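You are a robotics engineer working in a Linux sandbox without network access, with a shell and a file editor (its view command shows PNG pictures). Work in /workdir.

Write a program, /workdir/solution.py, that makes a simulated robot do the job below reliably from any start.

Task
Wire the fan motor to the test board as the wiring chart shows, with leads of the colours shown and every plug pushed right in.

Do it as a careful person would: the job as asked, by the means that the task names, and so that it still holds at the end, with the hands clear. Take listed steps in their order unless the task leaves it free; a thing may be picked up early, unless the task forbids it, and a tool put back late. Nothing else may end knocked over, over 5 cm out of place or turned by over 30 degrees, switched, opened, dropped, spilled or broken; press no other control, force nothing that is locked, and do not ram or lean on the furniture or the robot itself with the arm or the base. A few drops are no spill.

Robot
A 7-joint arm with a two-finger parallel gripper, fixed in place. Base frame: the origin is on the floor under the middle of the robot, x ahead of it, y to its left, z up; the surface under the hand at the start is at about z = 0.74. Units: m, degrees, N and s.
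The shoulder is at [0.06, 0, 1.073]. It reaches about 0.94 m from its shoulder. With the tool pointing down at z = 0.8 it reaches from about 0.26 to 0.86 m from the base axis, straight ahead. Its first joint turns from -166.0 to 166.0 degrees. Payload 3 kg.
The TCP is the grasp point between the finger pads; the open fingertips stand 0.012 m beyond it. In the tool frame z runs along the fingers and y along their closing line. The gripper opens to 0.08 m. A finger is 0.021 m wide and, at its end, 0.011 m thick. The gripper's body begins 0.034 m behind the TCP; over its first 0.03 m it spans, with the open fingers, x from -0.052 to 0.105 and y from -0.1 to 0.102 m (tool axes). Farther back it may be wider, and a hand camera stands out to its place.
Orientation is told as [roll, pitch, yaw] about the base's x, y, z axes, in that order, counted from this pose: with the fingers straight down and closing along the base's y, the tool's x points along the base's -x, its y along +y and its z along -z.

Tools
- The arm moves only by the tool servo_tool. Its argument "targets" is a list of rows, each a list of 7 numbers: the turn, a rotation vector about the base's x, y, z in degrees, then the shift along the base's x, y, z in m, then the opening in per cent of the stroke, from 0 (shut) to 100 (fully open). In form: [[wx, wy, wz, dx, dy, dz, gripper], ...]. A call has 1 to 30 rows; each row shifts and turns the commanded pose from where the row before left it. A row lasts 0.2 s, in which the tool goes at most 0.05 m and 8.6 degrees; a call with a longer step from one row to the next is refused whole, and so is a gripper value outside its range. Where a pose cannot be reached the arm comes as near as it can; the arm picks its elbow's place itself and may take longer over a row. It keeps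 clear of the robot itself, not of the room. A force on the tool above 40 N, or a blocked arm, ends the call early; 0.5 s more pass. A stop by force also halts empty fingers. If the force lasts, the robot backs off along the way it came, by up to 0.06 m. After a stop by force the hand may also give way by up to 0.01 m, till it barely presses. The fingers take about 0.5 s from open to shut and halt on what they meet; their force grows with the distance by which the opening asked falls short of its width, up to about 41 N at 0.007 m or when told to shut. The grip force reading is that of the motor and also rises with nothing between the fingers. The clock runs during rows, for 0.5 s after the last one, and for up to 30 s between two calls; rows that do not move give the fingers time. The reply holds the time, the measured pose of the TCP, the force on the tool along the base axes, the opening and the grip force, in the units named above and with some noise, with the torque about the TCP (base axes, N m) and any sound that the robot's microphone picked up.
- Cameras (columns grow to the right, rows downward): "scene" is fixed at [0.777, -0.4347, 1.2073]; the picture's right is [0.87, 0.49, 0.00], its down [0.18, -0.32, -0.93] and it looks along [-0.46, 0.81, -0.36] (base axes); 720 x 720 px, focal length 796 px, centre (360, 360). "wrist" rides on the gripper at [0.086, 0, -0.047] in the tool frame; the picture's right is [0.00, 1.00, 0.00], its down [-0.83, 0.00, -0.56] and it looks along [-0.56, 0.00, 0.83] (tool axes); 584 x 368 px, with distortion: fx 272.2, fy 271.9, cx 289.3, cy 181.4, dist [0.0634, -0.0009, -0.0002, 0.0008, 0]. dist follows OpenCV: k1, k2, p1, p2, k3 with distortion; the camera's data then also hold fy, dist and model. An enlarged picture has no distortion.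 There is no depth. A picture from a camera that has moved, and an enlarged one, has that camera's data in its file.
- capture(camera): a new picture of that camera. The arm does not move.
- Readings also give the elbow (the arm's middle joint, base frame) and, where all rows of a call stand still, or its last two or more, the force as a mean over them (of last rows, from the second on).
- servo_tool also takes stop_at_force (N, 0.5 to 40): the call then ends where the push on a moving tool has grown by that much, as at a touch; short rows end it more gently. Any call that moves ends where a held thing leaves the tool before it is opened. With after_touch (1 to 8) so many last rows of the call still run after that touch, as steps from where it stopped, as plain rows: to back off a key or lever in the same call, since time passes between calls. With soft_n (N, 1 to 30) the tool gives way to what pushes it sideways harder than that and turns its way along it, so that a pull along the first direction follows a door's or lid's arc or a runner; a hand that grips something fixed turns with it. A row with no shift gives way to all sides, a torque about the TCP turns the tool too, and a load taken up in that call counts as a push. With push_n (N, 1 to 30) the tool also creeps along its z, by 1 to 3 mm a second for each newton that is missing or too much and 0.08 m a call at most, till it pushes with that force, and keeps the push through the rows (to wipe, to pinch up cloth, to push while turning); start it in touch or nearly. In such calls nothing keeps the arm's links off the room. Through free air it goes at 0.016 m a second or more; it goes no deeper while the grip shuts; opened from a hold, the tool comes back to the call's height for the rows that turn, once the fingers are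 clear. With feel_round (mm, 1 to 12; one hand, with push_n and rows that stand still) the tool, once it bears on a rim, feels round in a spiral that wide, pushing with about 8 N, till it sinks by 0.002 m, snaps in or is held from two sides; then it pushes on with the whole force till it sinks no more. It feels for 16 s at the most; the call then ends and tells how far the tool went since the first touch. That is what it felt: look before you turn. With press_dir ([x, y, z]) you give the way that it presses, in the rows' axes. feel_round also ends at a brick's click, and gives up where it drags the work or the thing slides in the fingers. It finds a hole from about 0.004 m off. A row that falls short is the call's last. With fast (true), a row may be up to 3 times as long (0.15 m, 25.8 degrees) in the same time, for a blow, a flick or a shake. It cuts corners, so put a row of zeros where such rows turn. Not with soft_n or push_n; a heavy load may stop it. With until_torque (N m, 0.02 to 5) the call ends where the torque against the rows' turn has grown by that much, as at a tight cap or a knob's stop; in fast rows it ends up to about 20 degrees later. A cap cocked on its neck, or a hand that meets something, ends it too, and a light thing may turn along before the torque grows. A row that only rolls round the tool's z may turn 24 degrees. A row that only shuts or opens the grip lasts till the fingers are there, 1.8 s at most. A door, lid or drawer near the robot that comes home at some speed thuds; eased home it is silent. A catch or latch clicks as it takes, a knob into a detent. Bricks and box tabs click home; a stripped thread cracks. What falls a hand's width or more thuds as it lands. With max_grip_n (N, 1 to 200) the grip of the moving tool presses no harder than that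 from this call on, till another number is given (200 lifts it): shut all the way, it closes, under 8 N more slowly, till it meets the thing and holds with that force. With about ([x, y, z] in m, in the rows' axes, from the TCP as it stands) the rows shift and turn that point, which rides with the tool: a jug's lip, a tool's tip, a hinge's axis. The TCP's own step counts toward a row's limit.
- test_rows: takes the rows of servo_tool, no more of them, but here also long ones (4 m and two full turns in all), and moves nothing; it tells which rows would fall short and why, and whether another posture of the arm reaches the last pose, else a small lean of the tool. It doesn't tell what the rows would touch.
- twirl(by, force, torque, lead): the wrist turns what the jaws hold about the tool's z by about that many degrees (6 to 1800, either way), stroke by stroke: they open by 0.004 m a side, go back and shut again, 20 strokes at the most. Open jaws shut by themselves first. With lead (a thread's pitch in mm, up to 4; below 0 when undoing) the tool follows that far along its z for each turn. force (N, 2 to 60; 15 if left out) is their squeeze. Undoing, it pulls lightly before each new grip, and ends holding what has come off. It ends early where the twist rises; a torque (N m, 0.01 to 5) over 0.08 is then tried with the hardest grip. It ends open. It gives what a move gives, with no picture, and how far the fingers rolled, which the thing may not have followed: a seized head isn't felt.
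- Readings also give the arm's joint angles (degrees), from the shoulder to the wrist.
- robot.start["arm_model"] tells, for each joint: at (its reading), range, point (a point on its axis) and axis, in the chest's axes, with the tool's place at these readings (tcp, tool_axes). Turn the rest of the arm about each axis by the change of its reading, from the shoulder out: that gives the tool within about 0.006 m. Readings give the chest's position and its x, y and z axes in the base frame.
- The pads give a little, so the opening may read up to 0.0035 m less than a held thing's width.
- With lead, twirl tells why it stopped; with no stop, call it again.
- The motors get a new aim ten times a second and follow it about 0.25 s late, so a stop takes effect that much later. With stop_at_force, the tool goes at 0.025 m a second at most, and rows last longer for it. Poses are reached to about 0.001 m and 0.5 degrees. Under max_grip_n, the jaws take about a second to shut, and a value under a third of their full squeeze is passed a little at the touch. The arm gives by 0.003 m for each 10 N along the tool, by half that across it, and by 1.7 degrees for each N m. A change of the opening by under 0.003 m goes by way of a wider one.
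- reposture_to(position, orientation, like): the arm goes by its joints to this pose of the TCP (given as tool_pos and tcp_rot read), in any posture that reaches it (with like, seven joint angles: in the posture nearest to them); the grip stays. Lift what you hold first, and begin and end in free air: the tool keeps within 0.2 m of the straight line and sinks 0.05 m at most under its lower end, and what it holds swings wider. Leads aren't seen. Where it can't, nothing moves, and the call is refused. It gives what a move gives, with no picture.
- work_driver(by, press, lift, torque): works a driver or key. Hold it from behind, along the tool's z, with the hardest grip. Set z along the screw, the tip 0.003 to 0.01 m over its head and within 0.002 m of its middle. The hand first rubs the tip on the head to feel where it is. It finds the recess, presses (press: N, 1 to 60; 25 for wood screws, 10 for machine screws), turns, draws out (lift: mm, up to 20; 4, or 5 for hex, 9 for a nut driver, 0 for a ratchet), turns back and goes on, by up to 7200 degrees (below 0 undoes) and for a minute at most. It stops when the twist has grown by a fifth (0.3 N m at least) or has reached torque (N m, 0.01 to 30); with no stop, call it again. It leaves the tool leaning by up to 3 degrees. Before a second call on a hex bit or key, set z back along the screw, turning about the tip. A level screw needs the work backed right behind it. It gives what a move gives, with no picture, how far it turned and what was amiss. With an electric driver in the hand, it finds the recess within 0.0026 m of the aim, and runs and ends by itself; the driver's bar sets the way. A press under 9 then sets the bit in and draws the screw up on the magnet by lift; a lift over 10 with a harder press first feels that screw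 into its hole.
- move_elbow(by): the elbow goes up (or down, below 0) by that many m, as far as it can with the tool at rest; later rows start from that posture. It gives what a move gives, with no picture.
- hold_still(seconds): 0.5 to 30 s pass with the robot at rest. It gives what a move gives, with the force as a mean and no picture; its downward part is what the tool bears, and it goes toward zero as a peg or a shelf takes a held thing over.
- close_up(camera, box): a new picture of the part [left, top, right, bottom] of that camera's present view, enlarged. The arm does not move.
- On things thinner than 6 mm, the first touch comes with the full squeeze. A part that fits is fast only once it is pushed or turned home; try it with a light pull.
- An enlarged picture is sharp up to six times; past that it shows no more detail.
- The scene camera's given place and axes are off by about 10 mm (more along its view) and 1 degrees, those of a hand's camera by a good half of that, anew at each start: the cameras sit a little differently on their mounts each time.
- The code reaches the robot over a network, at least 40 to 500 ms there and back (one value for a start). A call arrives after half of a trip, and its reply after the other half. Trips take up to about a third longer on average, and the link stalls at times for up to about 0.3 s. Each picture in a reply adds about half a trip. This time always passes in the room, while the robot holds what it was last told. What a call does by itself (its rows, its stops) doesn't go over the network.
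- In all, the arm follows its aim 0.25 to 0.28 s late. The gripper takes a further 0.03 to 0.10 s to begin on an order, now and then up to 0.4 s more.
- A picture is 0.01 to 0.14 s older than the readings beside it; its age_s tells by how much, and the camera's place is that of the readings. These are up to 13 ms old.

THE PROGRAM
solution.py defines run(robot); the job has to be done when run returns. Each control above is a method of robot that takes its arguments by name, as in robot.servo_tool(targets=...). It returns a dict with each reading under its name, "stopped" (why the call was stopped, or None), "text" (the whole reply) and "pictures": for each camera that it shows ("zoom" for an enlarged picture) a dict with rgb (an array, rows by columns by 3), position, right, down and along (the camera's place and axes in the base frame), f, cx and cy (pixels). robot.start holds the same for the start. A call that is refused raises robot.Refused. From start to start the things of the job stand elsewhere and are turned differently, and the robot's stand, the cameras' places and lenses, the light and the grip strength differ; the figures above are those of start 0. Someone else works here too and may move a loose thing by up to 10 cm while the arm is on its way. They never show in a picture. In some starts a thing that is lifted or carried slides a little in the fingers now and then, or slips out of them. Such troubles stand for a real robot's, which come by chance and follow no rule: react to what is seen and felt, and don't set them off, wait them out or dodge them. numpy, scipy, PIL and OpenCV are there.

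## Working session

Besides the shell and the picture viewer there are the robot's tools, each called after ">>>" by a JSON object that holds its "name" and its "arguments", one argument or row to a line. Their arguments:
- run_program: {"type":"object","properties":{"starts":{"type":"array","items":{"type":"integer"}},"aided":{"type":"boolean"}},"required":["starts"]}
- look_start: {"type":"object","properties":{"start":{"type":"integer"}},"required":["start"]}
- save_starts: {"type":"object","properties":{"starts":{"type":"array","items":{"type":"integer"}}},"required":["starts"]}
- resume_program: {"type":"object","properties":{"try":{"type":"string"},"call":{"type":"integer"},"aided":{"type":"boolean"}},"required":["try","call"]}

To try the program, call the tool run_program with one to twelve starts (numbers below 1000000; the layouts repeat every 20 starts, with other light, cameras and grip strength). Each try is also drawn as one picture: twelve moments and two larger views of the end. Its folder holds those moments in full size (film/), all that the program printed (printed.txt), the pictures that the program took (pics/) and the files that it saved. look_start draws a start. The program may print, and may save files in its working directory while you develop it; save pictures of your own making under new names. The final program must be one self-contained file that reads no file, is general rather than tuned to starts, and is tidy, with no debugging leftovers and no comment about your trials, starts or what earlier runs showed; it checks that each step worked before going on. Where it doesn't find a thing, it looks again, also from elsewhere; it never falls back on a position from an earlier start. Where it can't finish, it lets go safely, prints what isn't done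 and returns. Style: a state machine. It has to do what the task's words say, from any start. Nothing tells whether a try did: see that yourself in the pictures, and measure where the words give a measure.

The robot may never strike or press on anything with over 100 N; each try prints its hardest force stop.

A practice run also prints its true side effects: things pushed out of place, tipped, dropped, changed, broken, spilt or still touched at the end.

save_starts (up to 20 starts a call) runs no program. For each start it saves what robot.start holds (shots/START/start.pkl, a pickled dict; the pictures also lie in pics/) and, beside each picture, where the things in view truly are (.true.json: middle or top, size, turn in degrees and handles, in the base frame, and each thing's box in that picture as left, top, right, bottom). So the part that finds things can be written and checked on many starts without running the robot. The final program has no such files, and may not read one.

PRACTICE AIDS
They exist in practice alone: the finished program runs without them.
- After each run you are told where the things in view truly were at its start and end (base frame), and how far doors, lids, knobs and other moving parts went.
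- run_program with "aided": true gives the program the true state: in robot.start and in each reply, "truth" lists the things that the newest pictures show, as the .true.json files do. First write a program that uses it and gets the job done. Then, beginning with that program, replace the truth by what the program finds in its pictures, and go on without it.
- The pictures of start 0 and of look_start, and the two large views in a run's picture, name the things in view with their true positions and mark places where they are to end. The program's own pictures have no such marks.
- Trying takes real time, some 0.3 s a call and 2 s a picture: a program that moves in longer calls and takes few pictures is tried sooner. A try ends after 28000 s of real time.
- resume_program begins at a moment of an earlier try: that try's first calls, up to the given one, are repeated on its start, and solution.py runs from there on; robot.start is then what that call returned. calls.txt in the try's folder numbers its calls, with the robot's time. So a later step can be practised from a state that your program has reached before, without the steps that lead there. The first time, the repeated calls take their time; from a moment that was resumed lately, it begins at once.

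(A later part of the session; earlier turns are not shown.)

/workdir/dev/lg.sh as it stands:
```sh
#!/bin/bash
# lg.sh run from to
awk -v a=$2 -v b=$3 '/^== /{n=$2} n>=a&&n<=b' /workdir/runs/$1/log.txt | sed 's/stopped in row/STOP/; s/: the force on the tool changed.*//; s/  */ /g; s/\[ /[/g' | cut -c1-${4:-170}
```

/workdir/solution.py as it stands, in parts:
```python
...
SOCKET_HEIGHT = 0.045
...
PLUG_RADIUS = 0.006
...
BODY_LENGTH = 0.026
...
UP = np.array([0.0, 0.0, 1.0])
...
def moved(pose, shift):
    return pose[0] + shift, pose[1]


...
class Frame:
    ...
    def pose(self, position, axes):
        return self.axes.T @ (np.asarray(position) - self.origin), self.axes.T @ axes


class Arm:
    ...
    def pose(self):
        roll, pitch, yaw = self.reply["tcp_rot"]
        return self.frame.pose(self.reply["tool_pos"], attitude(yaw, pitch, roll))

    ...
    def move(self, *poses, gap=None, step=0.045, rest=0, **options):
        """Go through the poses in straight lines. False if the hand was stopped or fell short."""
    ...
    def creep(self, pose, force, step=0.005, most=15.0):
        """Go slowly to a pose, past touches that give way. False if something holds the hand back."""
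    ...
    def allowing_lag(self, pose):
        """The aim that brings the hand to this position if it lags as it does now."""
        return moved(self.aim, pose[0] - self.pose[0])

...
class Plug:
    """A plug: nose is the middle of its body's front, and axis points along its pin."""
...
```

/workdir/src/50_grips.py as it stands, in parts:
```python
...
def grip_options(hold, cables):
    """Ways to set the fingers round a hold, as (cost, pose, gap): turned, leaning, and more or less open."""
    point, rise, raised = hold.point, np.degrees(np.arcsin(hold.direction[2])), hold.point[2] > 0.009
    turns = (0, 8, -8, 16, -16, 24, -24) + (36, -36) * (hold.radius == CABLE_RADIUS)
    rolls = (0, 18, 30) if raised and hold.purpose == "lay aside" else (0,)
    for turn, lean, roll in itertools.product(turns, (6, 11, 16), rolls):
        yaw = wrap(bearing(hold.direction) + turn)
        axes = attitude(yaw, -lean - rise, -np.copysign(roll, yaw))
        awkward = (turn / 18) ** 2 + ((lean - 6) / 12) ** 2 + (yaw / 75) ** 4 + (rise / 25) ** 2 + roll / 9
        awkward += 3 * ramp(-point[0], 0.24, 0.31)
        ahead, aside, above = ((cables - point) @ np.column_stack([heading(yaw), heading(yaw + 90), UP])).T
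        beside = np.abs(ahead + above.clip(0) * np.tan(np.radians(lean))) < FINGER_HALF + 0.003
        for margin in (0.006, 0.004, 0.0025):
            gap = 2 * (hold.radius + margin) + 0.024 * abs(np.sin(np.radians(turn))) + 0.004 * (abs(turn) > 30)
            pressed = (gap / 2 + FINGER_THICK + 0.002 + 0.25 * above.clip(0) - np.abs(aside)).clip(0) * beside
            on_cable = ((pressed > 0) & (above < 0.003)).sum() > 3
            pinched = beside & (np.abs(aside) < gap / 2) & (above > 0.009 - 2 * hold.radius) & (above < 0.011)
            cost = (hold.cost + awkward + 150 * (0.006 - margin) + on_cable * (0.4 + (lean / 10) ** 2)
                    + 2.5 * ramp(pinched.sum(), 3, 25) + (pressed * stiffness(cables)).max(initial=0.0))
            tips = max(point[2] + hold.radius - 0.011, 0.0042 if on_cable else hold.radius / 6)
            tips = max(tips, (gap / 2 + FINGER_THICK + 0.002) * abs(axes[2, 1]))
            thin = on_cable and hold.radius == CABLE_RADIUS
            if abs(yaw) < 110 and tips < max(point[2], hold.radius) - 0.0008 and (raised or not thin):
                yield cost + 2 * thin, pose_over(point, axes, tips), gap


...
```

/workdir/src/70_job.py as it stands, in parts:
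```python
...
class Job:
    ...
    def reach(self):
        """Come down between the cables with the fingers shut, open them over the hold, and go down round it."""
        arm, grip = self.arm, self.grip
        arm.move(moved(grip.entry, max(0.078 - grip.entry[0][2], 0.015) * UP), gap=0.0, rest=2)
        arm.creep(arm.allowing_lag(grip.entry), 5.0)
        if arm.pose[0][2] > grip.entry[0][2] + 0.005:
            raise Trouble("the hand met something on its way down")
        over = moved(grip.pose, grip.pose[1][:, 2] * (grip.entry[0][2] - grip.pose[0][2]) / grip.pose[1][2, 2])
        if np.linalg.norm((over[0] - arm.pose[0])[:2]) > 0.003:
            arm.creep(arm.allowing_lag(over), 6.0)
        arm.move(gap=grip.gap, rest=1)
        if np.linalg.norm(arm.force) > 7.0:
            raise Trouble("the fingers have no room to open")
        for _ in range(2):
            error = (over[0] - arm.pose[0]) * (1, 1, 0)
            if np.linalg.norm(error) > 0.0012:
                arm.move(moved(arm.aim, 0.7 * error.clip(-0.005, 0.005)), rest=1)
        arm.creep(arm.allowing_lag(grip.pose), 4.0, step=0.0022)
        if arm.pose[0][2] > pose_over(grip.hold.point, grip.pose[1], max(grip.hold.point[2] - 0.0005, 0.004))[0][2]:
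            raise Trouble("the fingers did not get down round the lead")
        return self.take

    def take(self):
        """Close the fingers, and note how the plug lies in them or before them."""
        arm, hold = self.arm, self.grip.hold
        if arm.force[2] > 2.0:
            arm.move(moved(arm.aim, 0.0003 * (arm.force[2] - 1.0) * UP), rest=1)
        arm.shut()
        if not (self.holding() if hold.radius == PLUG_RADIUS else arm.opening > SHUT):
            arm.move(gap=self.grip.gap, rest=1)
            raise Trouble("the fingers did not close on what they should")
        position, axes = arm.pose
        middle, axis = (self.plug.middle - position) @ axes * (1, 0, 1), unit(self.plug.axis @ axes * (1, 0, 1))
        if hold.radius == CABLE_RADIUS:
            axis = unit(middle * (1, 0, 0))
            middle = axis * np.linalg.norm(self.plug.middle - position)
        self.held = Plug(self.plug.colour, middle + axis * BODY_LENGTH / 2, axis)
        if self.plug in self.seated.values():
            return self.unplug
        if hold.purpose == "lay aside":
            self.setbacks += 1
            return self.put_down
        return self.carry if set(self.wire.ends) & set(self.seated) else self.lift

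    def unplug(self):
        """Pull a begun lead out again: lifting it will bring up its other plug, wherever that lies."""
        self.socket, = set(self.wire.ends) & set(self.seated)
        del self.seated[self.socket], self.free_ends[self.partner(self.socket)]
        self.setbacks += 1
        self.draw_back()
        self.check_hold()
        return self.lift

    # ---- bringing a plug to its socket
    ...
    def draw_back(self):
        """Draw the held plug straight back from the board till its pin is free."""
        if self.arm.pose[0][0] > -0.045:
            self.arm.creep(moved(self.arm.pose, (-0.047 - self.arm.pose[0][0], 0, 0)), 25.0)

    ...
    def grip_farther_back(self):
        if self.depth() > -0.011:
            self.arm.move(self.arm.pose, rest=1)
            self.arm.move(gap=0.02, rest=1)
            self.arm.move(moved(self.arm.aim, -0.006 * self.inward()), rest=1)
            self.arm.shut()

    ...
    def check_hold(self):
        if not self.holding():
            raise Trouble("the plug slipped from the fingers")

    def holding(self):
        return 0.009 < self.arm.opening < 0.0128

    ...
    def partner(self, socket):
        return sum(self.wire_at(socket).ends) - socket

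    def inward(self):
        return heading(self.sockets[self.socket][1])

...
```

```bash
cd /workdir; python3 dev/sm.py -b runs/018* | grep -E '####|\||END|aside' | cut -c1-420
```

```text
##### runs/018_start141 == 197 withdraw t=1707 real=1358 22
34  red [-142 -266 9] yaw -34 -> (4, 7) cost 0.98 gap 0.024 [0 -17 -34] [-146.5 -263.3 18.7] entry [-3 2 13]  F d-6.5  F d-10.8 | slipped from the fingers.  ends [ 5.3 10.7 11.3]  B7(-18,-222,44;0)
42  red [-19 -222 45] yaw -1 -> (4, 7) cost 0.01 gap 0.024 [0 -8 -1] [-22.7 -222 53.1] entry [-2 0 14] | the lead caught on something.  ends [ 5.7  7.7 39.8]  B7(-159,-252,6;-2)
77  red [-141 -30 6] yaw -26 -> (2, 3) cost 0.24 gap 0.027 [0 -6 -34] [-144.4 -28.1 14 ] entry [-1 1 14] | FORCED DROP at [-148.  -29.  352.] | heard thud | slipped from the fingers.
83  red [-152 -22 6] yaw -50 -> (2, 3) cost 0.56 gap 0.027 [0 -6 -58] [-154.3 -19.1 14 ] entry [-1 1 14] | FORCED DROP at [-154.  -19.   71.] | slipped from the fingers.
108  red [-76 -163 6] yaw 2 -> (6, 12) cost 0.00 gap 0.024 [0 -6 2] [-79.3 -163 14 ] entry [-1 0 14]  SHORT | FORCED DROP at [ -84. -161.   61.] | slipped from the fingers.  SHORT
152  red [-118 5 8] yaw 4 -> (1, 5) cost 4.01 gap 0.016 [0 -6 4] [-207.7 -5.2 13.4] entry [0 -9 6] lay aside 3.54 | did not close on what they should.
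157  red [-143 -19 6] yaw -47 -> (1, 5) cost 2.92 gap 0.024 [0 -6 -47] [-136.1 -26.2 14 ] entry [-1 1 14] lay aside 2.7
END 14 1r0.0(0.0) 2r0.8(-0.3) 3r0.8(-0.5) 4r0.7(-0.5) 5r0.7(-0.1) 6r0.7(-0.2) 7r0.7(-0.3) 8b0.4(-2.1) 9y0.7(-0.2) 10y0.7(-0.3) 11b0.3(-1.9) 12r0.8(-0.5) 13y0.7(-0.3) 14y0.0(0.0)
##### runs/018_start142 == 173 withdraw t=1751 real=1226 18
62  yellow [-67 -36 6] yaw 8 -> (10, 13) cost 0.00 gap 0.024 [0 -6 8] [-70.8 -36.9 14 ] entry [-1 0 14] | FORCED DROP at [-98. -37. 281.] | heard thud | slipped from the fingers.
106  red [-49 3 6] yaw -10 -> (1, 5) cost 0.17 gap 0.024 [0 -11 -10] [-52.7 3.3 14.8] entry [-3 0 14] | FORCED DROP at [-188.  -97.  551.] | heard thud, thud  land 14 [-140. -432.    6.] -22 | slipped from the fingers.
113  red [-190 -92 6] yaw 3 -> (2, 3) cost 0.00 gap 0.024 [0 -6 3] [-193.1 -92.2 14 ] entry [-1 0 14] | FORCED DROP at [-46. -74.  82.]  land 3 [-140.  -12.    6.] 11 | slipped from the fingers.
END 14 1r0.0(0.0) 2r0.8(-0.7) 3r0.8(-0.6) 4r0.8(-0.7) 5r0.7(-0.7) 6r0.7(-0.5) 7r0.8(-0.6) 8b0.2(-2.6) 9y0.7(-0.1) 10y0.7(-0.0) 11b0.3(-4.3) 12r0.7(-1.2) 13y0.6(-1.2) 14y0.4(-1.1)
##### runs/018_start143 == 180 withdraw t=1641 real=1255 19
24  yellow [-110 -132 6] yaw -1 -> (9, 14) cost 0.00 gap 0.024 [0 -6 -1] [-113.8 -132.3 14 ] entry [-1 0 14] | FORCED DROP at [ -49. -461.  530.] | heard thud  land 9 [ -86. -464.    6.] -27 | slipped from the fingers.
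50  red [-62 -168 6] yaw -3 -> (4, 7) cost 0.00 gap 0.024 [0 -6 -3] [-64.9 -167.4 14 ] entry [-1 0 14] | FORCED DROP at [-105.  -97.  491.] | heard thud  land 7 [-140.  -98.    6.] 20 | slipped from the fingers.
76  red [-67 -364 6] yaw -15 -> (1, 5) cost 0.00 gap 0.024 [0 -6 -15] [-69.8 -362.7 14 ] entry [-1 0 14] | FORCED DROP at [-178.  -35.  548.] | heard thud  land 1 [-126. -140.    6.] -23 | slipped from the fingers.
140  yellow [-97 -430 6] yaw 81 -> (9, 14) cost 4.57 gap 0.019 [0 -11 70] [-107.6 -487.6 14.1] entry [-3 -7 8] lay aside 3.3
END 14 1r0.8(-0.1) 2r0.7(-1.0) 3r0.8(-0.4) 4r0.6(-0.8) 5r0.7(-0.6) 6r0.7(-0.1) 7r0.8(-0.2) 8b0.3(-0.1) 9y0.6(-0.0) 10y0.7(-0.1) 11b0.4(-0.8) 12r0.6(-0.5) 13y0.7(-0.5) 14y0.5(-0.2)
##### runs/018_start153 == 196 withdraw t=2009 real=1613 22
62  black [-89 -285 6] yaw 4 -> (8, 11) cost 0.00 gap 0.024 [0 -6 4] [-92.8 -285.6 14 ] entry [-1 0 14] | FORCED DROP at [-193. -350.  351.] | heard thud  land 8 [-118. -400.    6.] -23 | slipped from the fingers.
69  black [-124 -393 6] yaw -8 -> (8, 11) cost 0.00 gap 0.024 [0 -6 -8] [-127.4 -392.3 14 ] entry [-1 0 14] | FORCED DROP at [-128. -393.  314.] | heard thud | slipped from the fingers.
104  red [-129 -314 6] yaw 33 -> (6, 12) cost 0.42 gap 0.024 [0 -6 33] [-132 -315.7 14 ] entry [2 -6 14] | FORCED DROP at [-132. -313.  168.] | slipped from the fingers.  ends [ 6.6 62.2 99. ]  B6(-83,-257,6;45)
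110  red [-83 -257 6] yaw 46 -> (6, 12) cost 3.25 gap 0.016 [0 -6 39] [-113.1 -286.5 13.4] entry [-1 -1 11] lay aside 3.18  ends [ 6.6 55.  95.9]  B6(-89,-256,8;50)
116  red [-89 -256 9] yaw 51 -> (6, 12) cost 3.58 gap 0.016 [0 -11 44] [-115.9 -287.7 20.1] entry [-2 -2 14] lay aside 3.18 | UNWIND [-27.  19.  55. 147. -22.  18. -42.] [ 14. -41.  19. 150.  1  ends [ 6.6 61.1 99. ]  B6(-93,-255,9;54)
122  red [-93 -255 10] yaw 54 -> (6, 12) cost 3.84 gap 0.016 [0 -6 49] [-130 -297.6 23.5] entry [3 3 14] lay aside 3.3  ends [ 6.7 21.9 90.3]  B6(-165,-254,6;26)
137  red [-71 -571 6] yaw -22 -> (1, 5) cost 0.18 gap 0.024 [0 -11 -22] [-75.3 -569.7 14.8] entry [-3 1 14]  land 1 [ -86. -162.    6.] -26  F d-0.5S d-0.5S | UNWIND [-61. -39. 129. 121.  50.  33. -10.] [ 82. -34. -11. 146. -1  B5(-95,-169,6;-29)
156  yellow [-163 -126 6] yaw 63 -> (9, 14) cost 3.94 gap 0.016 [0 -6 42] [-232 -223.8 13.4] entry [-1 -1 8] lay aside 3.7800000000000
END 14 1r0.0(0.0) 2r0.8(-0.7) 3r0.8(-0.7) 4r0.8(-0.9) 5r0.6(-1.8) 6r0.6(-1.1) 7r0.8(-0.6) 8b0.3(-1.7) 9y0.7(-0.7) 10y0.7(-0.3) 11b0.5(1.1) 12r0.8(-0.2) 13y0.8(-0.3) 14y0.5(0.0)
##### runs/018_start155 == 192 withdraw t=1787 real=1499 21
24  yellow [-53 -391 6] yaw 5 -> (10, 13) cost 0.00 gap 0.024 [0 -6 5] [-56.4 -391.7 14 ] entry [-1 0 14] | FORCED DROP at [-100. -392.  297.] | heard thud | slipped from the fingers.
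30  yellow [-51 -438 6] yaw -11 -> (10, 13) cost 0.17 gap 0.024 [0 -11 -11] [-54.8 -437.5 14.8] entry [-3 1 14] | FORCED DROP at [-217. -399.  351.] | heard thud  land 13 [-140. -350.    6.] 22 | slipped from the fingers.
37  yellow [-163 -362 8] yaw 40 -> (10, 13) cost 0.23 gap 0.024 [0 -16 40] [-167.4 -364.9 17.2] entry [-3 -2 14]  land 10 [-136. -440.    6.] -18  F d-0.4S d0.1S | UNWIND [ 110.  -25. -132.  135.  -36.   30.    7.] [-33. -41.  11.   ends [11.3 99.  99. ]  B13(-169,-401,6;-32)
75  red [-55 -193 6] yaw -4 -> (6, 12) cost 0.00 gap 0.024 [0 -6 -4] [-57.9 -192.4 14 ] entry [-1 0 14] | FORCED DROP at [ -51. -287.  539.] | heard thud  land 12 [ -86. -286.    6.] 26 | slipped from the fingers.  SHORT
101  yellow [-124 -134 6] yaw 0 -> (9, 14) cost 0.00 gap 0.024 [0 -6 -0] [-127.6 -134.2 14 ] entry [-1 0 14]  land 9 [ -96. -486.    6.] -30 d-4.9 d-0.6S | UNWIND [  94.  -37. -114.  136.  -60.   36.   26.] [-33. -42.  14.   B14(-91,-486,6;-28)
120  red [-119 -274 17] yaw 98 -> (4, 7) cost 4.52 gap 0.016 [0 -6 57] [-165.8 -412.8 13.4] entry [-2 -3 9] lay aside 4.02 | HARD 5: the force on the tool passed its limit at 40 N (the reading
126  red [-128 -272 6] yaw 49 -> (4, 7) cost 2.15 gap 0.017 [0 -6 49] [-130.2 -275 17.2] entry [-4 -18 11] | the lead caught on something.
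152  red [-100 -28 6] yaw 14 -> (1, 5) cost 3.61 gap 0.016 [0 -6 10] [-156.5 -41 13.4] entry [2 0 8] lay aside 3.3 | HARD 5: the force on the tool passed its limit at 40 N (the reading
END 14 1r0.6(0.3) 2r0.7(-0.8) 3r0.7(-0.6) 4r0.7(-0.7) 5r0.7(-0.4) 6r0.7(-0.4) 7r0.8(-0.5) 8b0.1(-1.9) 9y0.7(-0.4) 10y0.7(-0.6) 11b0.4(-1.2) 12r0.7(-0.4) 13y0.7(-0.2) 14y0.5(-0.4)
##### runs/018_start157 == 172 withdraw t=1651 real=1263 18
24  red [-55 -322 6] yaw -6 -> (1, 5) cost 0.00 gap 0.024 [0 -6 -6] [-58.4 -321.2 14 ] entry [-1 0 14] | FORCED DROP at [ -91. -127.  147.] | heard thud  land 5 [-144.  -16.    6.] 22 | slipped from the fingers. | UNWIND [-53.  14.  61. 143. -29.  27.  33.] [-11. -44.  21. 152.  1
50  black [-72 -273 6] yaw -8 -> (8, 11) cost 0.00 gap 0.024 [0 -6 -8] [-75.6 -272.7 14 ] entry [-1 0 14] | FORCED DROP at [-100. -273.  242.] | heard thud | slipped from the fingers.
104  red [-185 -315 6] yaw 83 -> (6, 12) cost 1.22 gap 0.027 [0 -6 75] [-185.7 -317.9 14 ] entry [0 -1 14] | FORCED DROP at [-186. -318.  156.] | heard thud | slipped from the fingers.  ends [ 6.8 99.  99. ]  B6(-168,-279,8;94)
END 14 1r0.0(0.0) 2r0.8(-0.3) 3r0.8(-0.3) 4r0.7(-0.4) 5r0.7(-0.3) 6r0.7(-0.2) 7r0.7(-0.4) 8b0.2(-0.5) 9y0.7(-0.4) 10y0.7(-0.2) 11b0.3(-0.8) 12r0.7(-0.8) 13y0.7(-1.2) 14y0.0(0.0)
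```

```bash
cd /workdir; dev/lg.sh 018_start155 120 125 150; echo; dev/lg.sh 018_start155 156 156 150;
```

```text
== 120 choose t=1072 real=850
 red [-119. -274. 17.] yaw 98 -> (4, 7) cost 4.52 gap 0.016 [0. -6. 57.] [-165.8 -412.8 13.4] entry [-2. -3. 9.] lay aside 4.02
== 121 approach t=1072 real=862
 t1087 p [-169.1 -415.9 104.3] aim-p [1.2 -0.2 0.7] [0.2 -6. 57. ] F [0.2 -0.7 -0. ] op 0.08 0.1 
== 122 reach t=1087 real=867
 t1088 p [-168.4 -414.9 78.4] aim-p [0.5 -1.2 -0.4] [0.2 -6. 57. ] F [0. -0.3 -0.3] op 0.0002 17.5 
 t1091 p [-168.4 -417.4 20.2] aim-p [1. 0.1 1.9] [0.2 -6. 57. ] F [0.6 -0.4 0.3] op 0.0002 17.3 
 t1092 p [-166.2 -414. 23.5] aim-p [0.9 0.5 0.8] [0.1 -5.9 57. ] F [0.1 0.2 -0.4] op 0.0002 17.1 
 t1093 p [-166.1 -413.9 23.5] aim-p [0.8 0.4 0.8] [0.1 -5.9 57. ] F [0. 0.1 0. ] op 0.0158 0.1 
!! HARD 5: the force on the tool passed its limit at 40 N (the readings a
 t1095 p [-165.7 -413.5 13.2] aim-p [0. 0. 0.] [0.1 -5.9 57. ] F [-0.5 0.6 0.2] op 0.0158 0.0 STOP 5: the force on the tool passed its limit at 40 N (
 t1096 p [-165.4 -412.2 14.3] aim-p [0.4 -0.2 -0.1] [0.1 -5.9 57. ] F [-0.3 0.1 0. ] op 0.0158 0.0 
== 123 take t=1096 real=874
 t1098 p [-165.4 -412.3 14.3] aim-p [0.4 -0.1 -0.1] [0.1 -5.9 57. ] F [0.2 0. -0. ] op 0.0032 7.2 
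 t1098 p [-165.4 -412.3 14.3] aim-p [0.4 -0.1 -0.1] [0.1 -5.9 57. ] F [-0. -0.2 -0. ] op 0.0026 25.5 
== 124 put_down t=1098 real=878
 t1105 p [-164.3 -411.8 130.9] aim-p [-0.7 -0.6 0. ] [0.1 -6. 57. ] F [1.7 0.4 -2. ] op 0.0022 25.1 STOP 9
 t1106 p [-164.5 -411.6 136. ] aim-p [-0.5 -0.8 0. ] [0.1 -6. 57. ] F [4.7 1.6 -2.6] op 0.0022 24.7 STOP 1
 t1110 p [-164.9 -413.2 44.9] aim-p [-0.4 0.3 0.1] [0.2 -5.9 57. ] F [-0.3 0.6 0.4] op 0.0024 25.1 
 t1113 p [-164.6 -413.1 15.3] aim-p [-0.7 0.2 -0.3] [0.1 -5.9 57. ] F [0.9 -0.1 -0.2] op 0.0024 25.1 
 t1114 p [-164.8 -413.3 14.3] aim-p [-0.5 0.4 0.7] [0.1 -5.9 57. ] F [0.1 0.2 0.2] op 0.0247 0.0 
 t1115 p [-164.8 -413.3 14.3] aim-p [0. 0. 0.] [0.1 -5.9 57. ] F [-0. 0.1 0.3] op 0.0247 0.0 
 t1118 p [-164.4 -412.2 89.1] aim-p [-0.4 -1.1 0.9] [0.1 -5.9 57. ] F [0.1 -0.7 -1. ] op 0.0244 0.0 
== 125 survey t=1118 real=908
 r0.85(-98,-283,6;74) r0.79(-127,-272,6;48) r0.78(-109,11,6;13) r0.66(-100,-27,6;13)

== 156 put_down t=1419 real=1245
 t1424 p [-156.8 -40.5 116.3] aim-p [0.2 -0.6 0.5] [0. -6.2 10.6] F [0.8 0.2 0. ] op 0.0023 25.0 
 t1428 p [-199.6 -115.9 116.1] aim-p [0.6 -0.2 0.7] [0. 0. -0.2] F [-0.2 -0.5 -0.1] op 0.0023 25.5 
 t1432 p [-218.7 -115.8 43. ] aim-p [0.2 -0.2 1. ] [0. 0. -0.1] F [0.3 -0.5 0.4] op 0.0023 25.1 
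 t1435 p [-218.6 -116. 14.1] aim-p [0.1 -0. -0.1] [0. 0. -0.2] F [-0. 0.7 -0.1] op 0.0023 25.0 
 t1436 p [-218.7 -116.1 14.2] aim-p [0.2 0.1 -0.2] [0. 0. -0.2] F [-0.1 -0.2 0.4] op 0.0242 0.1 
 t1436 p [-218.7 -116. 14.2] aim-p [0. -0.1 0. ] [0. 0. -0.2] F [-0.1 -0.1 0.6] op 0.0242 0.1 
 t1440 p [-218.6 -115.7 89.4] aim-p [-0.1 -0.4 0.6] [0. 0. -0.2] F [0.1 0.5 -0.2] op 0.0242 0.2 
```

```bash
cd /workdir; dev/lg.sh 018_start141 37 47 150
```

```text
== 37 take t=302 real=238
 t304 p [-146.4 -263.3 19.3] aim-p [0.2 -1.8 0.2] [-0.1 -16.7 -34.3] F [0.1 -0.1 -0.1] op 0.0114 8.7 
 t305 p [-146.4 -263.3 19.3] aim-p [0.2 -1.8 0.2] [-0.1 -16.7 -34.3] F [-0.1 0.1 0.2] op 0.0109 28.4 
== 38 carry t=305 real=241
 t306 p [-146.9 -263.6 39.6] aim-p [0.8 -1.5 -0.1] [-0.1 -16.7 -34.3] F [0.2 0.6 -0.7] op 0.0109 27.9 
 t310 p [-147.3 -264. 123.5] aim-p [1.1 -1.2 2.4] [0. -16.7 -34.3] F [-0.9 -0.9 -0.5] op 0.0109 27.9 
 t312 p [-146.9 -221.1 125.1] aim-p [0.8 -0.9 0.8] [0.1 -6.1 -0. ] F [0.1 0.1 -0.5] op 0.0109 28.2 
 t317 p [-47.6 -221.7 84. ] aim-p [0.2 -0.3 0.3] [0. -6.1 -0. ] F [-0.1 0.6 0.1] op 0.0109 27.9 
== 39 insert t=317 real=257
 t319 p [-50. -220.5 56.7] aim-p [1.7 -1.5 -0.4] [-0. -6.1 -0.1] F [-0.5 -0.1 0. ] op 0.0109 28.1 
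 t320 p [-44.1 -220.3 55.9] aim-p [0.7 -1.7 0.4] [-0. -6.1 -0.1] F [-0.7 0.8 0.3] op 0.0109 28.3 
 t321 p [-38.4 -222.5 55.8] aim-p [0.7 -1.3 1. ] [-0. -6.1 -0.1] F [-0.5 0.2 -0.4] op 0.0109 27.8 
 t322 p [-33.1 -222.9 55.3] aim-p [-0. -0.8 1.6] [-0. -6.1 -0.1] F [-2.6 0.1 -0.3] op 0.0109 28.1 STOP 3
!! # F
!! depth -0.0064866088833204485 
== 40 push_home t=328 real=268
 t329 p [-22.8 -221.5 59.7] aim-p [-0.1 -0.1 0. ] [0.1 -5.9 0.8] F [-0.6 0.2 -0.5] op 0.0109 27.9 
 t331 p [-21.7 -221.6 60.1] aim-p [0. 0. -0.4] [0.1 -5.5 0.8] F [-2. -0.3 0.1] op 0.0109 28.8 STOP 5
 t332 p [-21.7 -221.6 60.1] aim-p [0. 0. 0.] [0.1 -5.5 0.8] F [-0.6 0.1 -0.1] op 0.0109 28.4 
!! # F
 t340 p [-21.3 -221.4 60.8] aim-p [0. 0. 0.] [0.1 -3.4 0.5] F [-1.6 0. -0.5] op 0.0109 27.7 
 t342 p [-21.1 -221.4 60.5] aim-p [-0. 0. 0.3] [0.1 -2.9 0.6] F [-2.2 0.6 -0.7] op 0.0109 28.2 STOP 5
 t343 p [-21.1 -221.4 60.5] aim-p [0. 0. 0.] [0.1 -2.9 0.5] F [-0.4 -0.7 0.6] op 0.0109 28.2 
 t344 p [-21. -221.5 60.4] aim-p [-0.1 0.1 0.1] [0.2 -2.5 0.5] F [-0.5 -0.1 0.1] op 0.0198 0.1 
 t345 p [-27. -221.3 60.3] aim-p [-0.1 -0.1 0.2] [0.2 -2.5 0.5] F [0.4 -0.4 -0.3] op 0.0198 0.0 
 t346 p [-26.4 -222. 61.8] aim-p [-0.6 0.6 -1.3] [0.2 -2.6 0.5] F [-0.8 -0.6 2.3] op 0.0004 1.6 
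 t348 p [-26.4 -222. 61.8] aim-p [-0.6 0.6 -1.3] [0.2 -2.6 0.5] F [-1.4 -0.8 4.3] op 0.0004 1.9 
!! depth -0.010774760254213922 
!! Setback: the plug slipped from the fingers.
 t348 p [-26.4 -222.1 61.9] aim-p [0. 0.1 -0.1] [0.2 -2.6 0.5] F [-1. 0.1 3.3] op 0.0003 1.4 
 t350 p [-25.9 -222. 90. ] aim-p [-0.6 0. 0. ] [0.2 -2.5 0.5] F [-0.6 0.3 -0.8] op 0.0001 0.2 
== 41 survey t=350 real=284
!! # ends [5.3 10.7 11.3]
 r0.89(-122,4,6;-28) r0.89(-141,-30,6;-28) r0.88(-98,-325,6;-4) r0.86(-101,-366,6;-4) r0.79(-76,-163,6;1) r0.75(-81,-202,6;-6) r0.65(-18,-222,44;0) y0
!! # B7(-18,-222,44;0)
== 42 choose t=366 real=298
 red [-19. -222. 45.] yaw -1 -> (4, 7) cost 0.01 gap 0.024 [-0. -8. -1.] [-22.7 -222. 53.1] entry [-2. 0. 14.] plug in 0.0
== 43 approach t=366 real=299
 t376 p [-22.6 -222.3 103.9] aim-p [-2.2 0.2 3.3] [-0.1 -8.1 -0.3] F [0.4 0.4 -0. ] op 0.08 0.0 
== 44 reach t=376 real=302
 t377 p [-24.1 -221.3 80.4] aim-p [-0.7 -0.7 1.8] [-0.1 -7.9 -0.3] F [0.1 0.1 -0.4] op 0.0 20.3 
 t378 p [-24.4 -221.6 68.4] aim-p [-1.1 -1.1 0.5] [-0.1 -7.9 -0.3] F [0.4 0.4 0.7] op 0.0 20.7 
 t380 p [-24.4 -221.7 68.3] aim-p [-1. -1. 0.6] [-0.1 -7.9 -0.3] F [0. -0. 0.] op 0.0239 0.1 
 t382 p [-24.8 -221.5 53.7] aim-p [1.1 -1.6 0.1] [-0.1 -7.9 -0.3] F [0.1 -0.1 -0.6] op 0.0239 0.0 
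== 45 take t=382 real=305
 t384 p [-24.8 -221.3 53.8] aim-p [1.1 -1.7 -0. ] [-0.1 -7.9 -0.1] F [0.4 1.1 -0.1] op 0.0122 7.5 
 t385 p [-24.8 -221.3 53.7] aim-p [1.1 -1.7 0.1] [0. -8.1 -0.3] F [0.8 2.6 0. ] op 0.0112 26.6 
== 46 carry t=385 real=306
 t386 p [-25.6 -221.1 56.3] aim-p [1.9 -1.9 0. ] [-0. -8.2 -0.3] F [-2.4 1.4 1. ] op 0.011 26.3 STOP 2
 t387 p [-25.6 -221. 56.4] aim-p [1.9 -2.1 0. ] [-0. -8.1 -0.4] F [-0.4 1.8 0. ] op 0.011 25.6 STOP 1
!! Setback: the lead caught on something.
== 47 put_down t=387 real=308
 t389 p [-47.3 -220.3 57.4] aim-p [0.3 -0.6 -1. ] [-0. -8.1 -0.4] F [-0.7 -0.3 -1.3] op 0.011 26.2 
 t390 p [-47.3 -220.6 73.2] aim-p [0.3 -0.4 0.2] [-0. -8.1 -0.4] F [0.3 0.8 -0.4] op 0.011 25.6 
 t396 p [-162. -251. 73.6] aim-p [-1.6 0.6 0.8] [-0.2 -5.3 -0. ] F [0.8 0.4 -0.6] op 0.011 25.8 
 t398 p [-165. -249.5 45. ] aim-p [-0.4 -0.9 0. ] [-0.2 -5.3 0.1] F [0.3 -0. 0.2] op 0.011 25.4 
 t401 p [-165.2 -250. 17.4] aim-p [-0.3 -0.3 -0. ] [-0.2 -5.3 0.1] F [0.2 -0.5 -0.1] op 0.011 25.5 STOP 11
 t402 p [-165.1 -250.1 17.4] aim-p [-0.4 -0.2 -0. ] [-0.2 -5.3 0.1] F [-0.1 -0.1 0.5] op 0.011 25.6 STOP 1
 t403 p [-165.1 -250.1 17.4] aim-p [-0.4 -0.2 -0. ] [-0.2 -5.3 0.1] F [0.1 0.1 -0.1] op 0.024 0.1 
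 t404 p [-165.1 -250.1 17.4] aim-p [0. 0. 0.] [-0.2 -5.3 0.1] F [-0.4 0.1 0.2] op 0.024 0.1 
 t407 p [-166.9 -248.8 89.6] aim-p [1.8 -1.3 0.4] [-0.2 -5.3 0.1] F [-0.4 -0.6 0. ] op 0.024 0.0 
```

```bash
cd /workdir; python3 - <<'E'
def sub(f,a,b):
    s=open(f).read();assert s.count(a)==1,(f,a,s.count(a));open(f,'w').write(s.replace(a,b))
sub('src/50_grips.py','0.0042 if on_cable else hold.radius / 6)','0.0042 if on_cable else 0.0004 + hold.radius / 10)')
sub('src/70_job.py','''        arm.creep(arm.allowing_lag(grip.pose), 4.0, step=0.0022)
''','''        arm.creep(arm.allowing_lag(grip.pose), 4.0, step=0.0022 if grip.hold.radius == PLUG_RADIUS else 0.0011)
''')
sub('src/70_job.py','''        self.held = Plug(self.plug.colour, middle + axis * BODY_LENGTH / 2, axis)
        if self.plug in self.seated.values():
''','''        self.held = Plug(self.plug.colour, middle + axis * BODY_LENGTH / 2, axis)
        self.draw_back()
        if self.plug in self.seated.values():
''')
sub('src/70_job.py','''        """Pull a begun lead out again: lifting it will bring up its other plug, wherever that lies."""
        self.socket, = set(self.wire.ends) & set(self.seated)
        del self.seated[self.socket], self.free_ends[self.partner(self.socket)]
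        self.setbacks += 1
        self.draw_back()
        self.check_hold()
        return self.lift
''','''        """Begin a lead anew: lifting it will bring up its other plug, wherever that lies."""
        self.socket, = set(self.wire.ends) & set(self.seated)
        del self.seated[self.socket], self.free_ends[self.partner(self.socket)]
        self.setbacks += 1
        self.check_hold()
        return self.lift
''')
sub('src/70_job.py','''        """Draw the held plug straight back from the board till its pin is free."""
        if self.arm.pose[0][0] > -0.045:
''','''        """If the held plug may be in a socket, draw it straight back till its pin is free."""
        if self.holding() and self.arm.pose[0][0] > -0.045 and self.arm.pose[0][2] > SOCKET_HEIGHT:
''')
sub('src/70_job.py','''            self.arm.move(moved(self.arm.aim, -0.006 * self.inward()), rest=1)
''','''            sink = self.sockets[self.socket][0][2] + 0.008 - self.arm.pose[0][2]
            self.arm.move(moved(self.arm.aim, sink * UP - 0.006 * self.inward()), step=0.003, rest=1)
''')
E
grep -h HARD runs/*/log.txt | cut -c1-70 | sort | uniq -c; cat src/*.py dev/hook.py dev/chaos.py > solution.py; python3 -c "import solution"; awk 'length>120{print FILENAME": "FNR}' src/*.py
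```

```text
      1 !! HARD 2: the force on the tool passed its limit at 42 N (the reading
      2 !! HARD 5: the force on the tool passed its limit at 40 N (the reading
```

>>> {"name": "run_program", "arguments": {
  "starts": [144,145,146,147,149,150,151,152]
}}

```text
start 144: the program ran to its end; ended at 1660 s after 889 calls; force stops 0; side effects: none; picture: runs/019_start144/film.png
truly, at the start (base frame, m): red test lead middle [0.23, 0.5, 0.743]; red plug middle [0.273, 0.626, 0.746], turned -28.0 degrees; red plug middle [0.307, 0.606, 0.746], turned -30.0 degrees; yellow test lead middle [0.226, 0.452, 0.743]; yellow plug middle [0.328, 0.536, 0.746], turned -58.0 degrees; yellow plug middle [0.349, 0.502, 0.746], turned -60.0 degrees; red test lead middle [0.305, 0.455, 0.743]; red plug middle [0.401, 0.54, 0.746], turned -61.0 degrees; red plug middle [0.429, 0.51, 0.746], turned -59.0 degrees; black test lead middle [0.381, 0.311, 0.742]; black plug middle [0.444, 0.428, 0.746], turned -37.0 degrees; black plug middle [0.476, 0.404, 0.746], turned -37.0 degrees; red test lead middle [0.426, 0.241, 0.742]; red plug middle [0.506, 0.347, 0.746], turned -46.0 degrees; red plug middle [0.534, 0.319, 0.746], turned -46.0 degrees; yellow test lead middle [0.508, 0.192, 0.742]
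truly, at the end (base frame, m): red test lead middle [0.311, 0.526, 0.766]; red plug middle [0.35, 0.661, 0.785], turned 135.0 degrees; red plug middle [0.455, 0.557, 0.785], turned -45.0 degrees; yellow test lead middle [0.566, 0.291, 0.759]; yellow plug middle [0.72, 0.292, 0.785], turned 135.0 degrees; yellow plug middle [0.56, 0.452, 0.785], turned -45.0 degrees; red test lead middle [0.383, 0.467, 0.757]; red plug middle [0.507, 0.504, 0.785], turned -45.0 degrees; red plug middle [0.429, 0.583, 0.785], turned -45.0 degrees; black test lead middle [0.501, 0.339, 0.756]; black plug middle [0.533, 0.478, 0.785], turned -45.0 degrees; black plug middle [0.642, 0.37, 0.785], turned -45.0 degrees; red test lead middle [0.298, 0.538, 0.757]; red plug middle [0.376, 0.635, 0.785], turned -45.0 degrees; red plug middle [0.403, 0.609, 0.785], turned -45.0 degrees; yellow test lead middle [0.552, 0.292, 0.759]

start 145: the program ran to its end; ended at 1698 s after 875 calls; force stops 0; side effects: none; picture: runs/019_start145/film.png
truly, at the start (base frame, m): red test lead middle [0.217, 0.61, 0.742]; red plug middle [0.298, 0.714, 0.746], turned -46.0 degrees; red plug middle [0.326, 0.685, 0.746], turned -46.0 degrees; yellow test lead middle [0.298, 0.524, 0.743]; yellow plug middle [0.379, 0.632, 0.746], turned -43.0 degrees; yellow plug middle [0.385, 0.616, 0.746], turned -34.0 degrees; red test lead middle [0.337, 0.495, 0.743]; red plug middle [0.434, 0.576, 0.746], turned -63.0 degrees; red plug middle [0.459, 0.555, 0.746], turned -60.0 degrees; black test lead middle [0.392, 0.403, 0.742]; black plug middle [0.472, 0.509, 0.746], turned -45.0 degrees; black plug middle [0.5, 0.48, 0.746], turned -46.0 degrees; red test lead middle [0.407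, 0.337, 0.742]; red plug middle [0.504, 0.428, 0.746], turned -55.0 degrees; red plug middle [0.526, 0.395, 0.746], turned -55.0 degrees; yellow test lead middle [0.464, 0.288, 0.742]
truly, at the end (base frame, m): red test lead middle [0.307, 0.601, 0.76]; red plug middle [0.35, 0.732, 0.785], turned -46.0 degrees; red plug middle [0.455, 0.627, 0.785], turned -45.0 degrees; yellow test lead middle [0.562, 0.359, 0.76]; yellow plug middle [0.56, 0.523, 0.785], turned -45.0 degrees; yellow plug middle [0.72, 0.362, 0.785], turned -45.0 degrees; red test lead middle [0.499, 0.431, 0.763]; red plug middle [0.481, 0.601, 0.785], turned -45.0 degrees; red plug middle [0.668, 0.415, 0.785], turned -45.0 degrees; black test lead middle [0.504, 0.406, 0.757]; black plug middle [0.534, 0.549, 0.785], turned -45.0 degrees; black plug middle [0.642, 0.441, 0.785], turned -45.0 degrees; red test lead middle [0.282, 0.668, 0.769]; red plug middle [0.403, 0.68, 0.785], turned -45.0 degrees; red plug middle [0.377, 0.706, 0.785], turned -45.0 degrees; yellow test lead middle [0.546, 0.392, 0.761]

start 146: the program ran to its end; ended at 1915 s after 1056 calls; force stops 1, the hardest at 154 N; side effects: none; picture: runs/019_start146/film.png
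truly, at the start (base frame, m): red test lead middle [0.238, 0.35, 0.742]; red plug middle [0.299, 0.468, 0.746], turned -36.0 degrees; red plug middle [0.331, 0.444, 0.746], turned -36.0 degrees; yellow test lead middle [0.312, 0.336, 0.742]; yellow plug middle [0.391, 0.442, 0.746], turned -45.0 degrees; yellow plug middle [0.419, 0.414, 0.746], turned -45.0 degrees; red test lead middle [0.407, 0.262, 0.742]; red plug middle [0.446, 0.389, 0.746], turned -25.0 degrees; red plug middle [0.482, 0.372, 0.746], turned -29.0 degrees; black test lead middle [0.453, 0.199, 0.744]; black plug middle [0.513, 0.31, 0.746], turned 160.0 degrees; black plug middle [0.545, 0.295, 0.746], turned 137.0 degrees; red test lead middle [0.449, 0.163, 0.742]; red plug middle [0.543, 0.257, 0.746], turned -54.0 degrees; red plug middle [0.566, 0.225, 0.746], turned -54.0 degrees; yellow test lead middle [0.522, 0.061, 0.742]
truly, at the end (base frame, m): red test lead middle [0.339, 0.427, 0.762]; red plug middle [0.412, 0.529, 0.785], turned -45.0 degrees; red plug middle [0.438, 0.503, 0.785], turned -45.0 degrees; yellow test lead middle [0.581, 0.199, 0.772]; yellow plug middle [0.595, 0.346, 0.785], turned -45.0 degrees; yellow plug middle [0.756, 0.185, 0.785], turned -45.0 degrees; red test lead middle [0.545, 0.258, 0.766]; red plug middle [0.703, 0.238, 0.785], turned 151.0 degrees; red plug middle [0.517, 0.424, 0.785], turned -45.0 degrees; black test lead middle [0.529, 0.243, 0.765]; black plug middle [0.677, 0.264, 0.785], turned -45.0 degrees; black plug middle [0.569, 0.372, 0.785], turned 135.0 degrees; red test lead middle [0.427, 0.345, 0.763]; red plug middle [0.543, 0.398, 0.785], turned 135.0 degrees; red plug middle [0.464, 0.477, 0.785], turned -45.0 degrees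; yellow test lead middle [0.596, 0.207, 0.766]

start 147: the program ran to its end; ended at 2663 s after 1254 calls; force stops 0; side effects: none; picture: runs/019_start147/film.png
truly, at the start (base frame, m): red test lead middle [0.189, 0.433, 0.742]; red plug middle [0.277, 0.533, 0.746], turned -50.0 degrees; red plug middle [0.302, 0.502, 0.746], turned -50.0 degrees; yellow test lead middle [0.264, 0.351, 0.742]; yellow plug middle [0.323, 0.47, 0.746], turned -35.0 degrees; yellow plug middle [0.356, 0.447, 0.746], turned -35.0 degrees; red test lead middle [0.273, 0.277, 0.742]; red plug middle [0.347, 0.386, 0.746], turned -43.0 degrees; red plug middle [0.377, 0.359, 0.746], turned -43.0 degrees; black test lead middle [0.359, 0.208, 0.742]; black plug middle [0.418, 0.327, 0.746], turned -35.0 degrees; black plug middle [0.451, 0.304, 0.746], turned -35.0 degrees; red test lead middle [0.455, 0.18, 0.742]; red plug middle [0.519, 0.296, 0.746], turned -38.0 degrees; red plug middle [0.55, 0.271, 0.746], turned -38.0 degrees; yellow test lead middle [0.43, 0.095, 0.743]
truly, at the end (base frame, m): red test lead middle [0.259, 0.444, 0.755]; red plug middle [0.367, 0.503, 0.785], turned -45.0 degrees; red plug middle [0.341, 0.529, 0.785], turned -45.0 degrees; yellow test lead middle [0.532, 0.182, 0.76]; yellow plug middle [0.685, 0.185, 0.785], turned 135.0 degrees; yellow plug middle [0.524, 0.346, 0.785], turned -45.0 degrees; red test lead middle [0.465, 0.255, 0.764]; red plug middle [0.446, 0.424, 0.785], turned -45.0 degrees; red plug middle [0.632, 0.238, 0.785], turned -45.0 degrees; black test lead middle [0.453, 0.247, 0.771]; black plug middle [0.498, 0.371, 0.785], turned -45.0 degrees; black plug middle [0.606, 0.264, 0.785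], turned -45.0 degrees; red test lead middle [0.301, 0.406, 0.758]; red plug middle [0.315, 0.555, 0.785], turned 135.0 degrees; red plug middle [0.419, 0.451, 0.785], turned -45.0 degrees; yellow test lead middle [0.421, 0.161, 0.747]
Not done: the yellow lead from socket 10 to socket 13.

start 149: the program ran to its end; ended at 3391 s after 1637 calls; force stops 0; side effects: none; picture: runs/019_start149/film.png
truly, at the start (base frame, m): red test lead middle [0.259, 0.241, 0.742]; red plug middle [0.329, 0.353, 0.746], turned -41.0 degrees; red plug middle [0.36, 0.327, 0.746], turned -41.0 degrees; yellow test lead middle [0.276, 0.35, 0.742]; yellow plug middle [0.321, 0.474, 0.746], turned -28.0 degrees; yellow plug middle [0.357, 0.455, 0.746], turned -29.0 degrees; red test lead middle [0.365, 0.259, 0.742]; red plug middle [0.411, 0.383, 0.746], turned -29.0 degrees; red plug middle [0.446, 0.364, 0.746], turned -29.0 degrees; black test lead middle [0.418, 0.153, 0.743]; black plug middle [0.464, 0.282, 0.746], turned -26.0 degrees; black plug middle [0.491, 0.257, 0.746], turned -26.0 degrees; red test lead middle [0.455, 0.141, 0.743]; red plug middle [0.539, 0.236, 0.746], turned -47.0 degrees; red plug middle [0.57, 0.216, 0.746], turned -51.0 degrees; yellow test lead middle [0.404, 0.069, 0.743]
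truly, at the end (base frame, m): red test lead middle [0.305, 0.4, 0.753]; red plug middle [0.403, 0.468, 0.785], turned -45.0 degrees; red plug middle [0.377, 0.494, 0.785], turned -45.0 degrees; yellow test lead middle [0.545, 0.166, 0.772]; yellow plug middle [0.694, 0.176, 0.785], turned 135.0 degrees; yellow plug middle [0.586, 0.284, 0.785], turned -45.0 degrees; red test lead middle [0.417, 0.308, 0.756]; red plug middle [0.507, 0.363, 0.785], turned -45.0 degrees; red plug middle [0.429, 0.442, 0.785], turned -52.0 degrees; black test lead middle [0.5, 0.212, 0.77]; black plug middle [0.533, 0.337, 0.785], turned -45.0 degrees; black plug middle [0.642, 0.229, 0.785], turned -45.0 degrees; red test lead middle [0.318, 0.377, 0.761]; red plug middle [0.35, 0.52, 0.785], turned -45.0 degrees; red plug middle [0.455, 0.415, 0.785], turned -45.0 degrees; yellow test lead middle [0.582, 0.169, 0.766]

start 150: the program ran to its end; ended at 2263 s after 1044 calls; force stops 0; side effects: none; picture: runs/019_start150/film.png
truly, at the start (base frame, m): red test lead middle [0.085, 0.626, 0.75]; red plug middle [0.184, 0.711, 0.746], turned -59.0 degrees; red plug middle [0.204, 0.676, 0.746], turned -59.0 degrees; yellow test lead middle [0.157, 0.501, 0.742]; yellow plug middle [0.254, 0.592, 0.746], turned -55.0 degrees; yellow plug middle [0.277, 0.559, 0.746], turned -55.0 degrees; red test lead middle [0.209, 0.435, 0.742]; red plug middle [0.308, 0.523, 0.746], turned -57.0 degrees; red plug middle [0.329, 0.49, 0.746], turned -57.0 degrees; black test lead middle [0.29, 0.401, 0.742]; black plug middle [0.389, 0.489, 0.746], turned -57.0 degrees; black plug middle [0.411, 0.455, 0.746], turned -57.0 degrees; red test lead middle [0.329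, 0.279, 0.742]; red plug middle [0.4, 0.392, 0.746], turned -41.0 degrees; red plug middle [0.43, 0.365, 0.746], turned -41.0 degrees; yellow test lead middle [0.382, 0.213, 0.742]
truly, at the end (base frame, m): red test lead middle [0.232, 0.544, 0.761]; red plug middle [0.244, 0.697, 0.785], turned -45.0 degrees; red plug middle [0.349, 0.592, 0.785], turned -45.0 degrees; yellow test lead middle [0.44, 0.341, 0.775]; yellow plug middle [0.454, 0.487, 0.785], turned -45.0 degrees; yellow plug middle [0.614, 0.327, 0.785], turned -45.0 degrees; red test lead middle [0.282, 0.497, 0.764]; red plug middle [0.401, 0.54, 0.785], turned 135.0 degrees; red plug middle [0.323, 0.618, 0.785], turned -45.0 degrees; black test lead middle [0.397, 0.38, 0.762]; black plug middle [0.535, 0.405, 0.785], turned -45.0 degrees; black plug middle [0.428, 0.514, 0.785], turned -53.0 degrees; red test lead middle [0.247, 0.648, 0.768]; red plug middle [0.297, 0.645, 0.785], turned -45.0 degrees; red plug middle [0.27, 0.671, 0.785], turned -45.0 degrees; yellow test lead middle [0.447, 0.328, 0.764]

start 151: the program ran to its end; ended at 1697 s after 975 calls; force stops 0; side effects: none; picture: runs/019_start151/film.png
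truly, at the start (base frame, m): red test lead middle [0.121, 0.426, 0.742]; red plug middle [0.217, 0.517, 0.746], turned -55.0 degrees; red plug middle [0.24, 0.484, 0.746], turned -55.0 degrees; yellow test lead middle [0.222, 0.36, 0.742]; yellow plug middle [0.292, 0.473, 0.746], turned -41.0 degrees; yellow plug middle [0.323, 0.447, 0.746], turned -41.0 degrees; red test lead middle [0.268, 0.296, 0.742]; red plug middle [0.334, 0.411, 0.746], turned -39.0 degrees; red plug middle [0.365, 0.386, 0.746], turned -39.0 degrees; black test lead middle [0.34, 0.248, 0.742]; black plug middle [0.405, 0.364, 0.746], turned -37.0 degrees; black plug middle [0.437, 0.34, 0.746], turned -37.0 degrees; red test lead middle [0.334, 0.163, 0.742]; red plug middle [0.413, 0.27, 0.746], turned -45.0 degrees; red plug middle [0.44, 0.242, 0.746], turned -45.0 degrees; yellow test lead middle [0.4, 0.122, 0.742]
truly, at the end (base frame, m): red test lead middle [0.232, 0.462, 0.756]; red plug middle [0.306, 0.565, 0.785], turned -45.0 degrees; red plug middle [0.332, 0.539, 0.785], turned -45.0 degrees; yellow test lead middle [0.497, 0.215, 0.766]; yellow plug middle [0.649, 0.221, 0.785], turned 135.0 degrees; yellow plug middle [0.489, 0.382, 0.785], turned -46.0 degrees; red test lead middle [0.26, 0.441, 0.768]; red plug middle [0.384, 0.486, 0.785], turned 137.0 degrees; red plug middle [0.279, 0.591, 0.785], turned -49.0 degrees; black test lead middle [0.43, 0.27, 0.755]; black plug middle [0.463, 0.408, 0.785], turned -45.0 degrees; black plug middle [0.571, 0.3, 0.785], turned -45.0 degrees; red test lead middle [0.317, 0.378, 0.76]; red plug middle [0.358, 0.512, 0.785], turned -46.0 degrees; red plug middle [0.436, 0.434, 0.785], turned -46.0 degrees; yellow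 test lead middle [0.477, 0.225, 0.76]

start 152: the program ran to its end; ended at 1600 s after 931 calls; force stops 0; side effects: none; picture: runs/019_start152/film.png
truly, at the start (base frame, m): red test lead middle [0.207, 0.348, 0.744]; red plug middle [0.221, 0.481, 0.746], turned -16.0 degrees; red plug middle [0.26, 0.469, 0.746], turned -18.0 degrees; yellow test lead middle [0.216, 0.355, 0.743]; yellow plug middle [0.317, 0.44, 0.746], turned -54.0 degrees; yellow plug middle [0.339, 0.406, 0.746], turned -59.0 degrees; red test lead middle [0.296, 0.298, 0.742]; red plug middle [0.388, 0.394, 0.746], turned -53.0 degrees; red plug middle [0.412, 0.362, 0.746], turned -53.0 degrees; black test lead middle [0.364, 0.196, 0.742]; black plug middle [0.425, 0.313, 0.746], turned -36.0 degrees; black plug middle [0.458, 0.29, 0.746], turned -36.0 degrees; red test lead middle [0.44, 0.166, 0.742]; red plug middle [0.509, 0.281, 0.746], turned -37.0 degrees; red plug middle [0.539, 0.254, 0.746], turned -39.0 degrees; yellow test lead middle [0.498, 0.134, 0.742]
truly, at the end (base frame, m): red test lead middle [0.31, 0.404, 0.762]; red plug middle [0.341, 0.529, 0.785], turned -45.0 degrees; red plug middle [0.367, 0.503, 0.785], turned 137.0 degrees; yellow test lead middle [0.523, 0.185, 0.76]; yellow plug middle [0.524, 0.346, 0.785], turned -45.0 degrees; yellow plug middle [0.685, 0.185, 0.785], turned -45.0 degrees; red test lead middle [0.345, 0.351, 0.755]; red plug middle [0.394, 0.477, 0.785], turned -45.0 degrees; red plug middle [0.472, 0.398, 0.785], turned -45.0 degrees; black test lead middle [0.466, 0.241, 0.759]; black plug middle [0.498, 0.372, 0.785], turned -72.0 degrees; black plug middle [0.606, 0.264, 0.785], turned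 135.0 degrees; red test lead middle [0.276, 0.431, 0.761]; red plug middle [0.42, 0.451, 0.785], turned -45.0 degrees; red plug middle [0.315, 0.555, 0.785], turned 135.0 degrees; yellow test lead middle [0.528, 0.186, 0.765]
```

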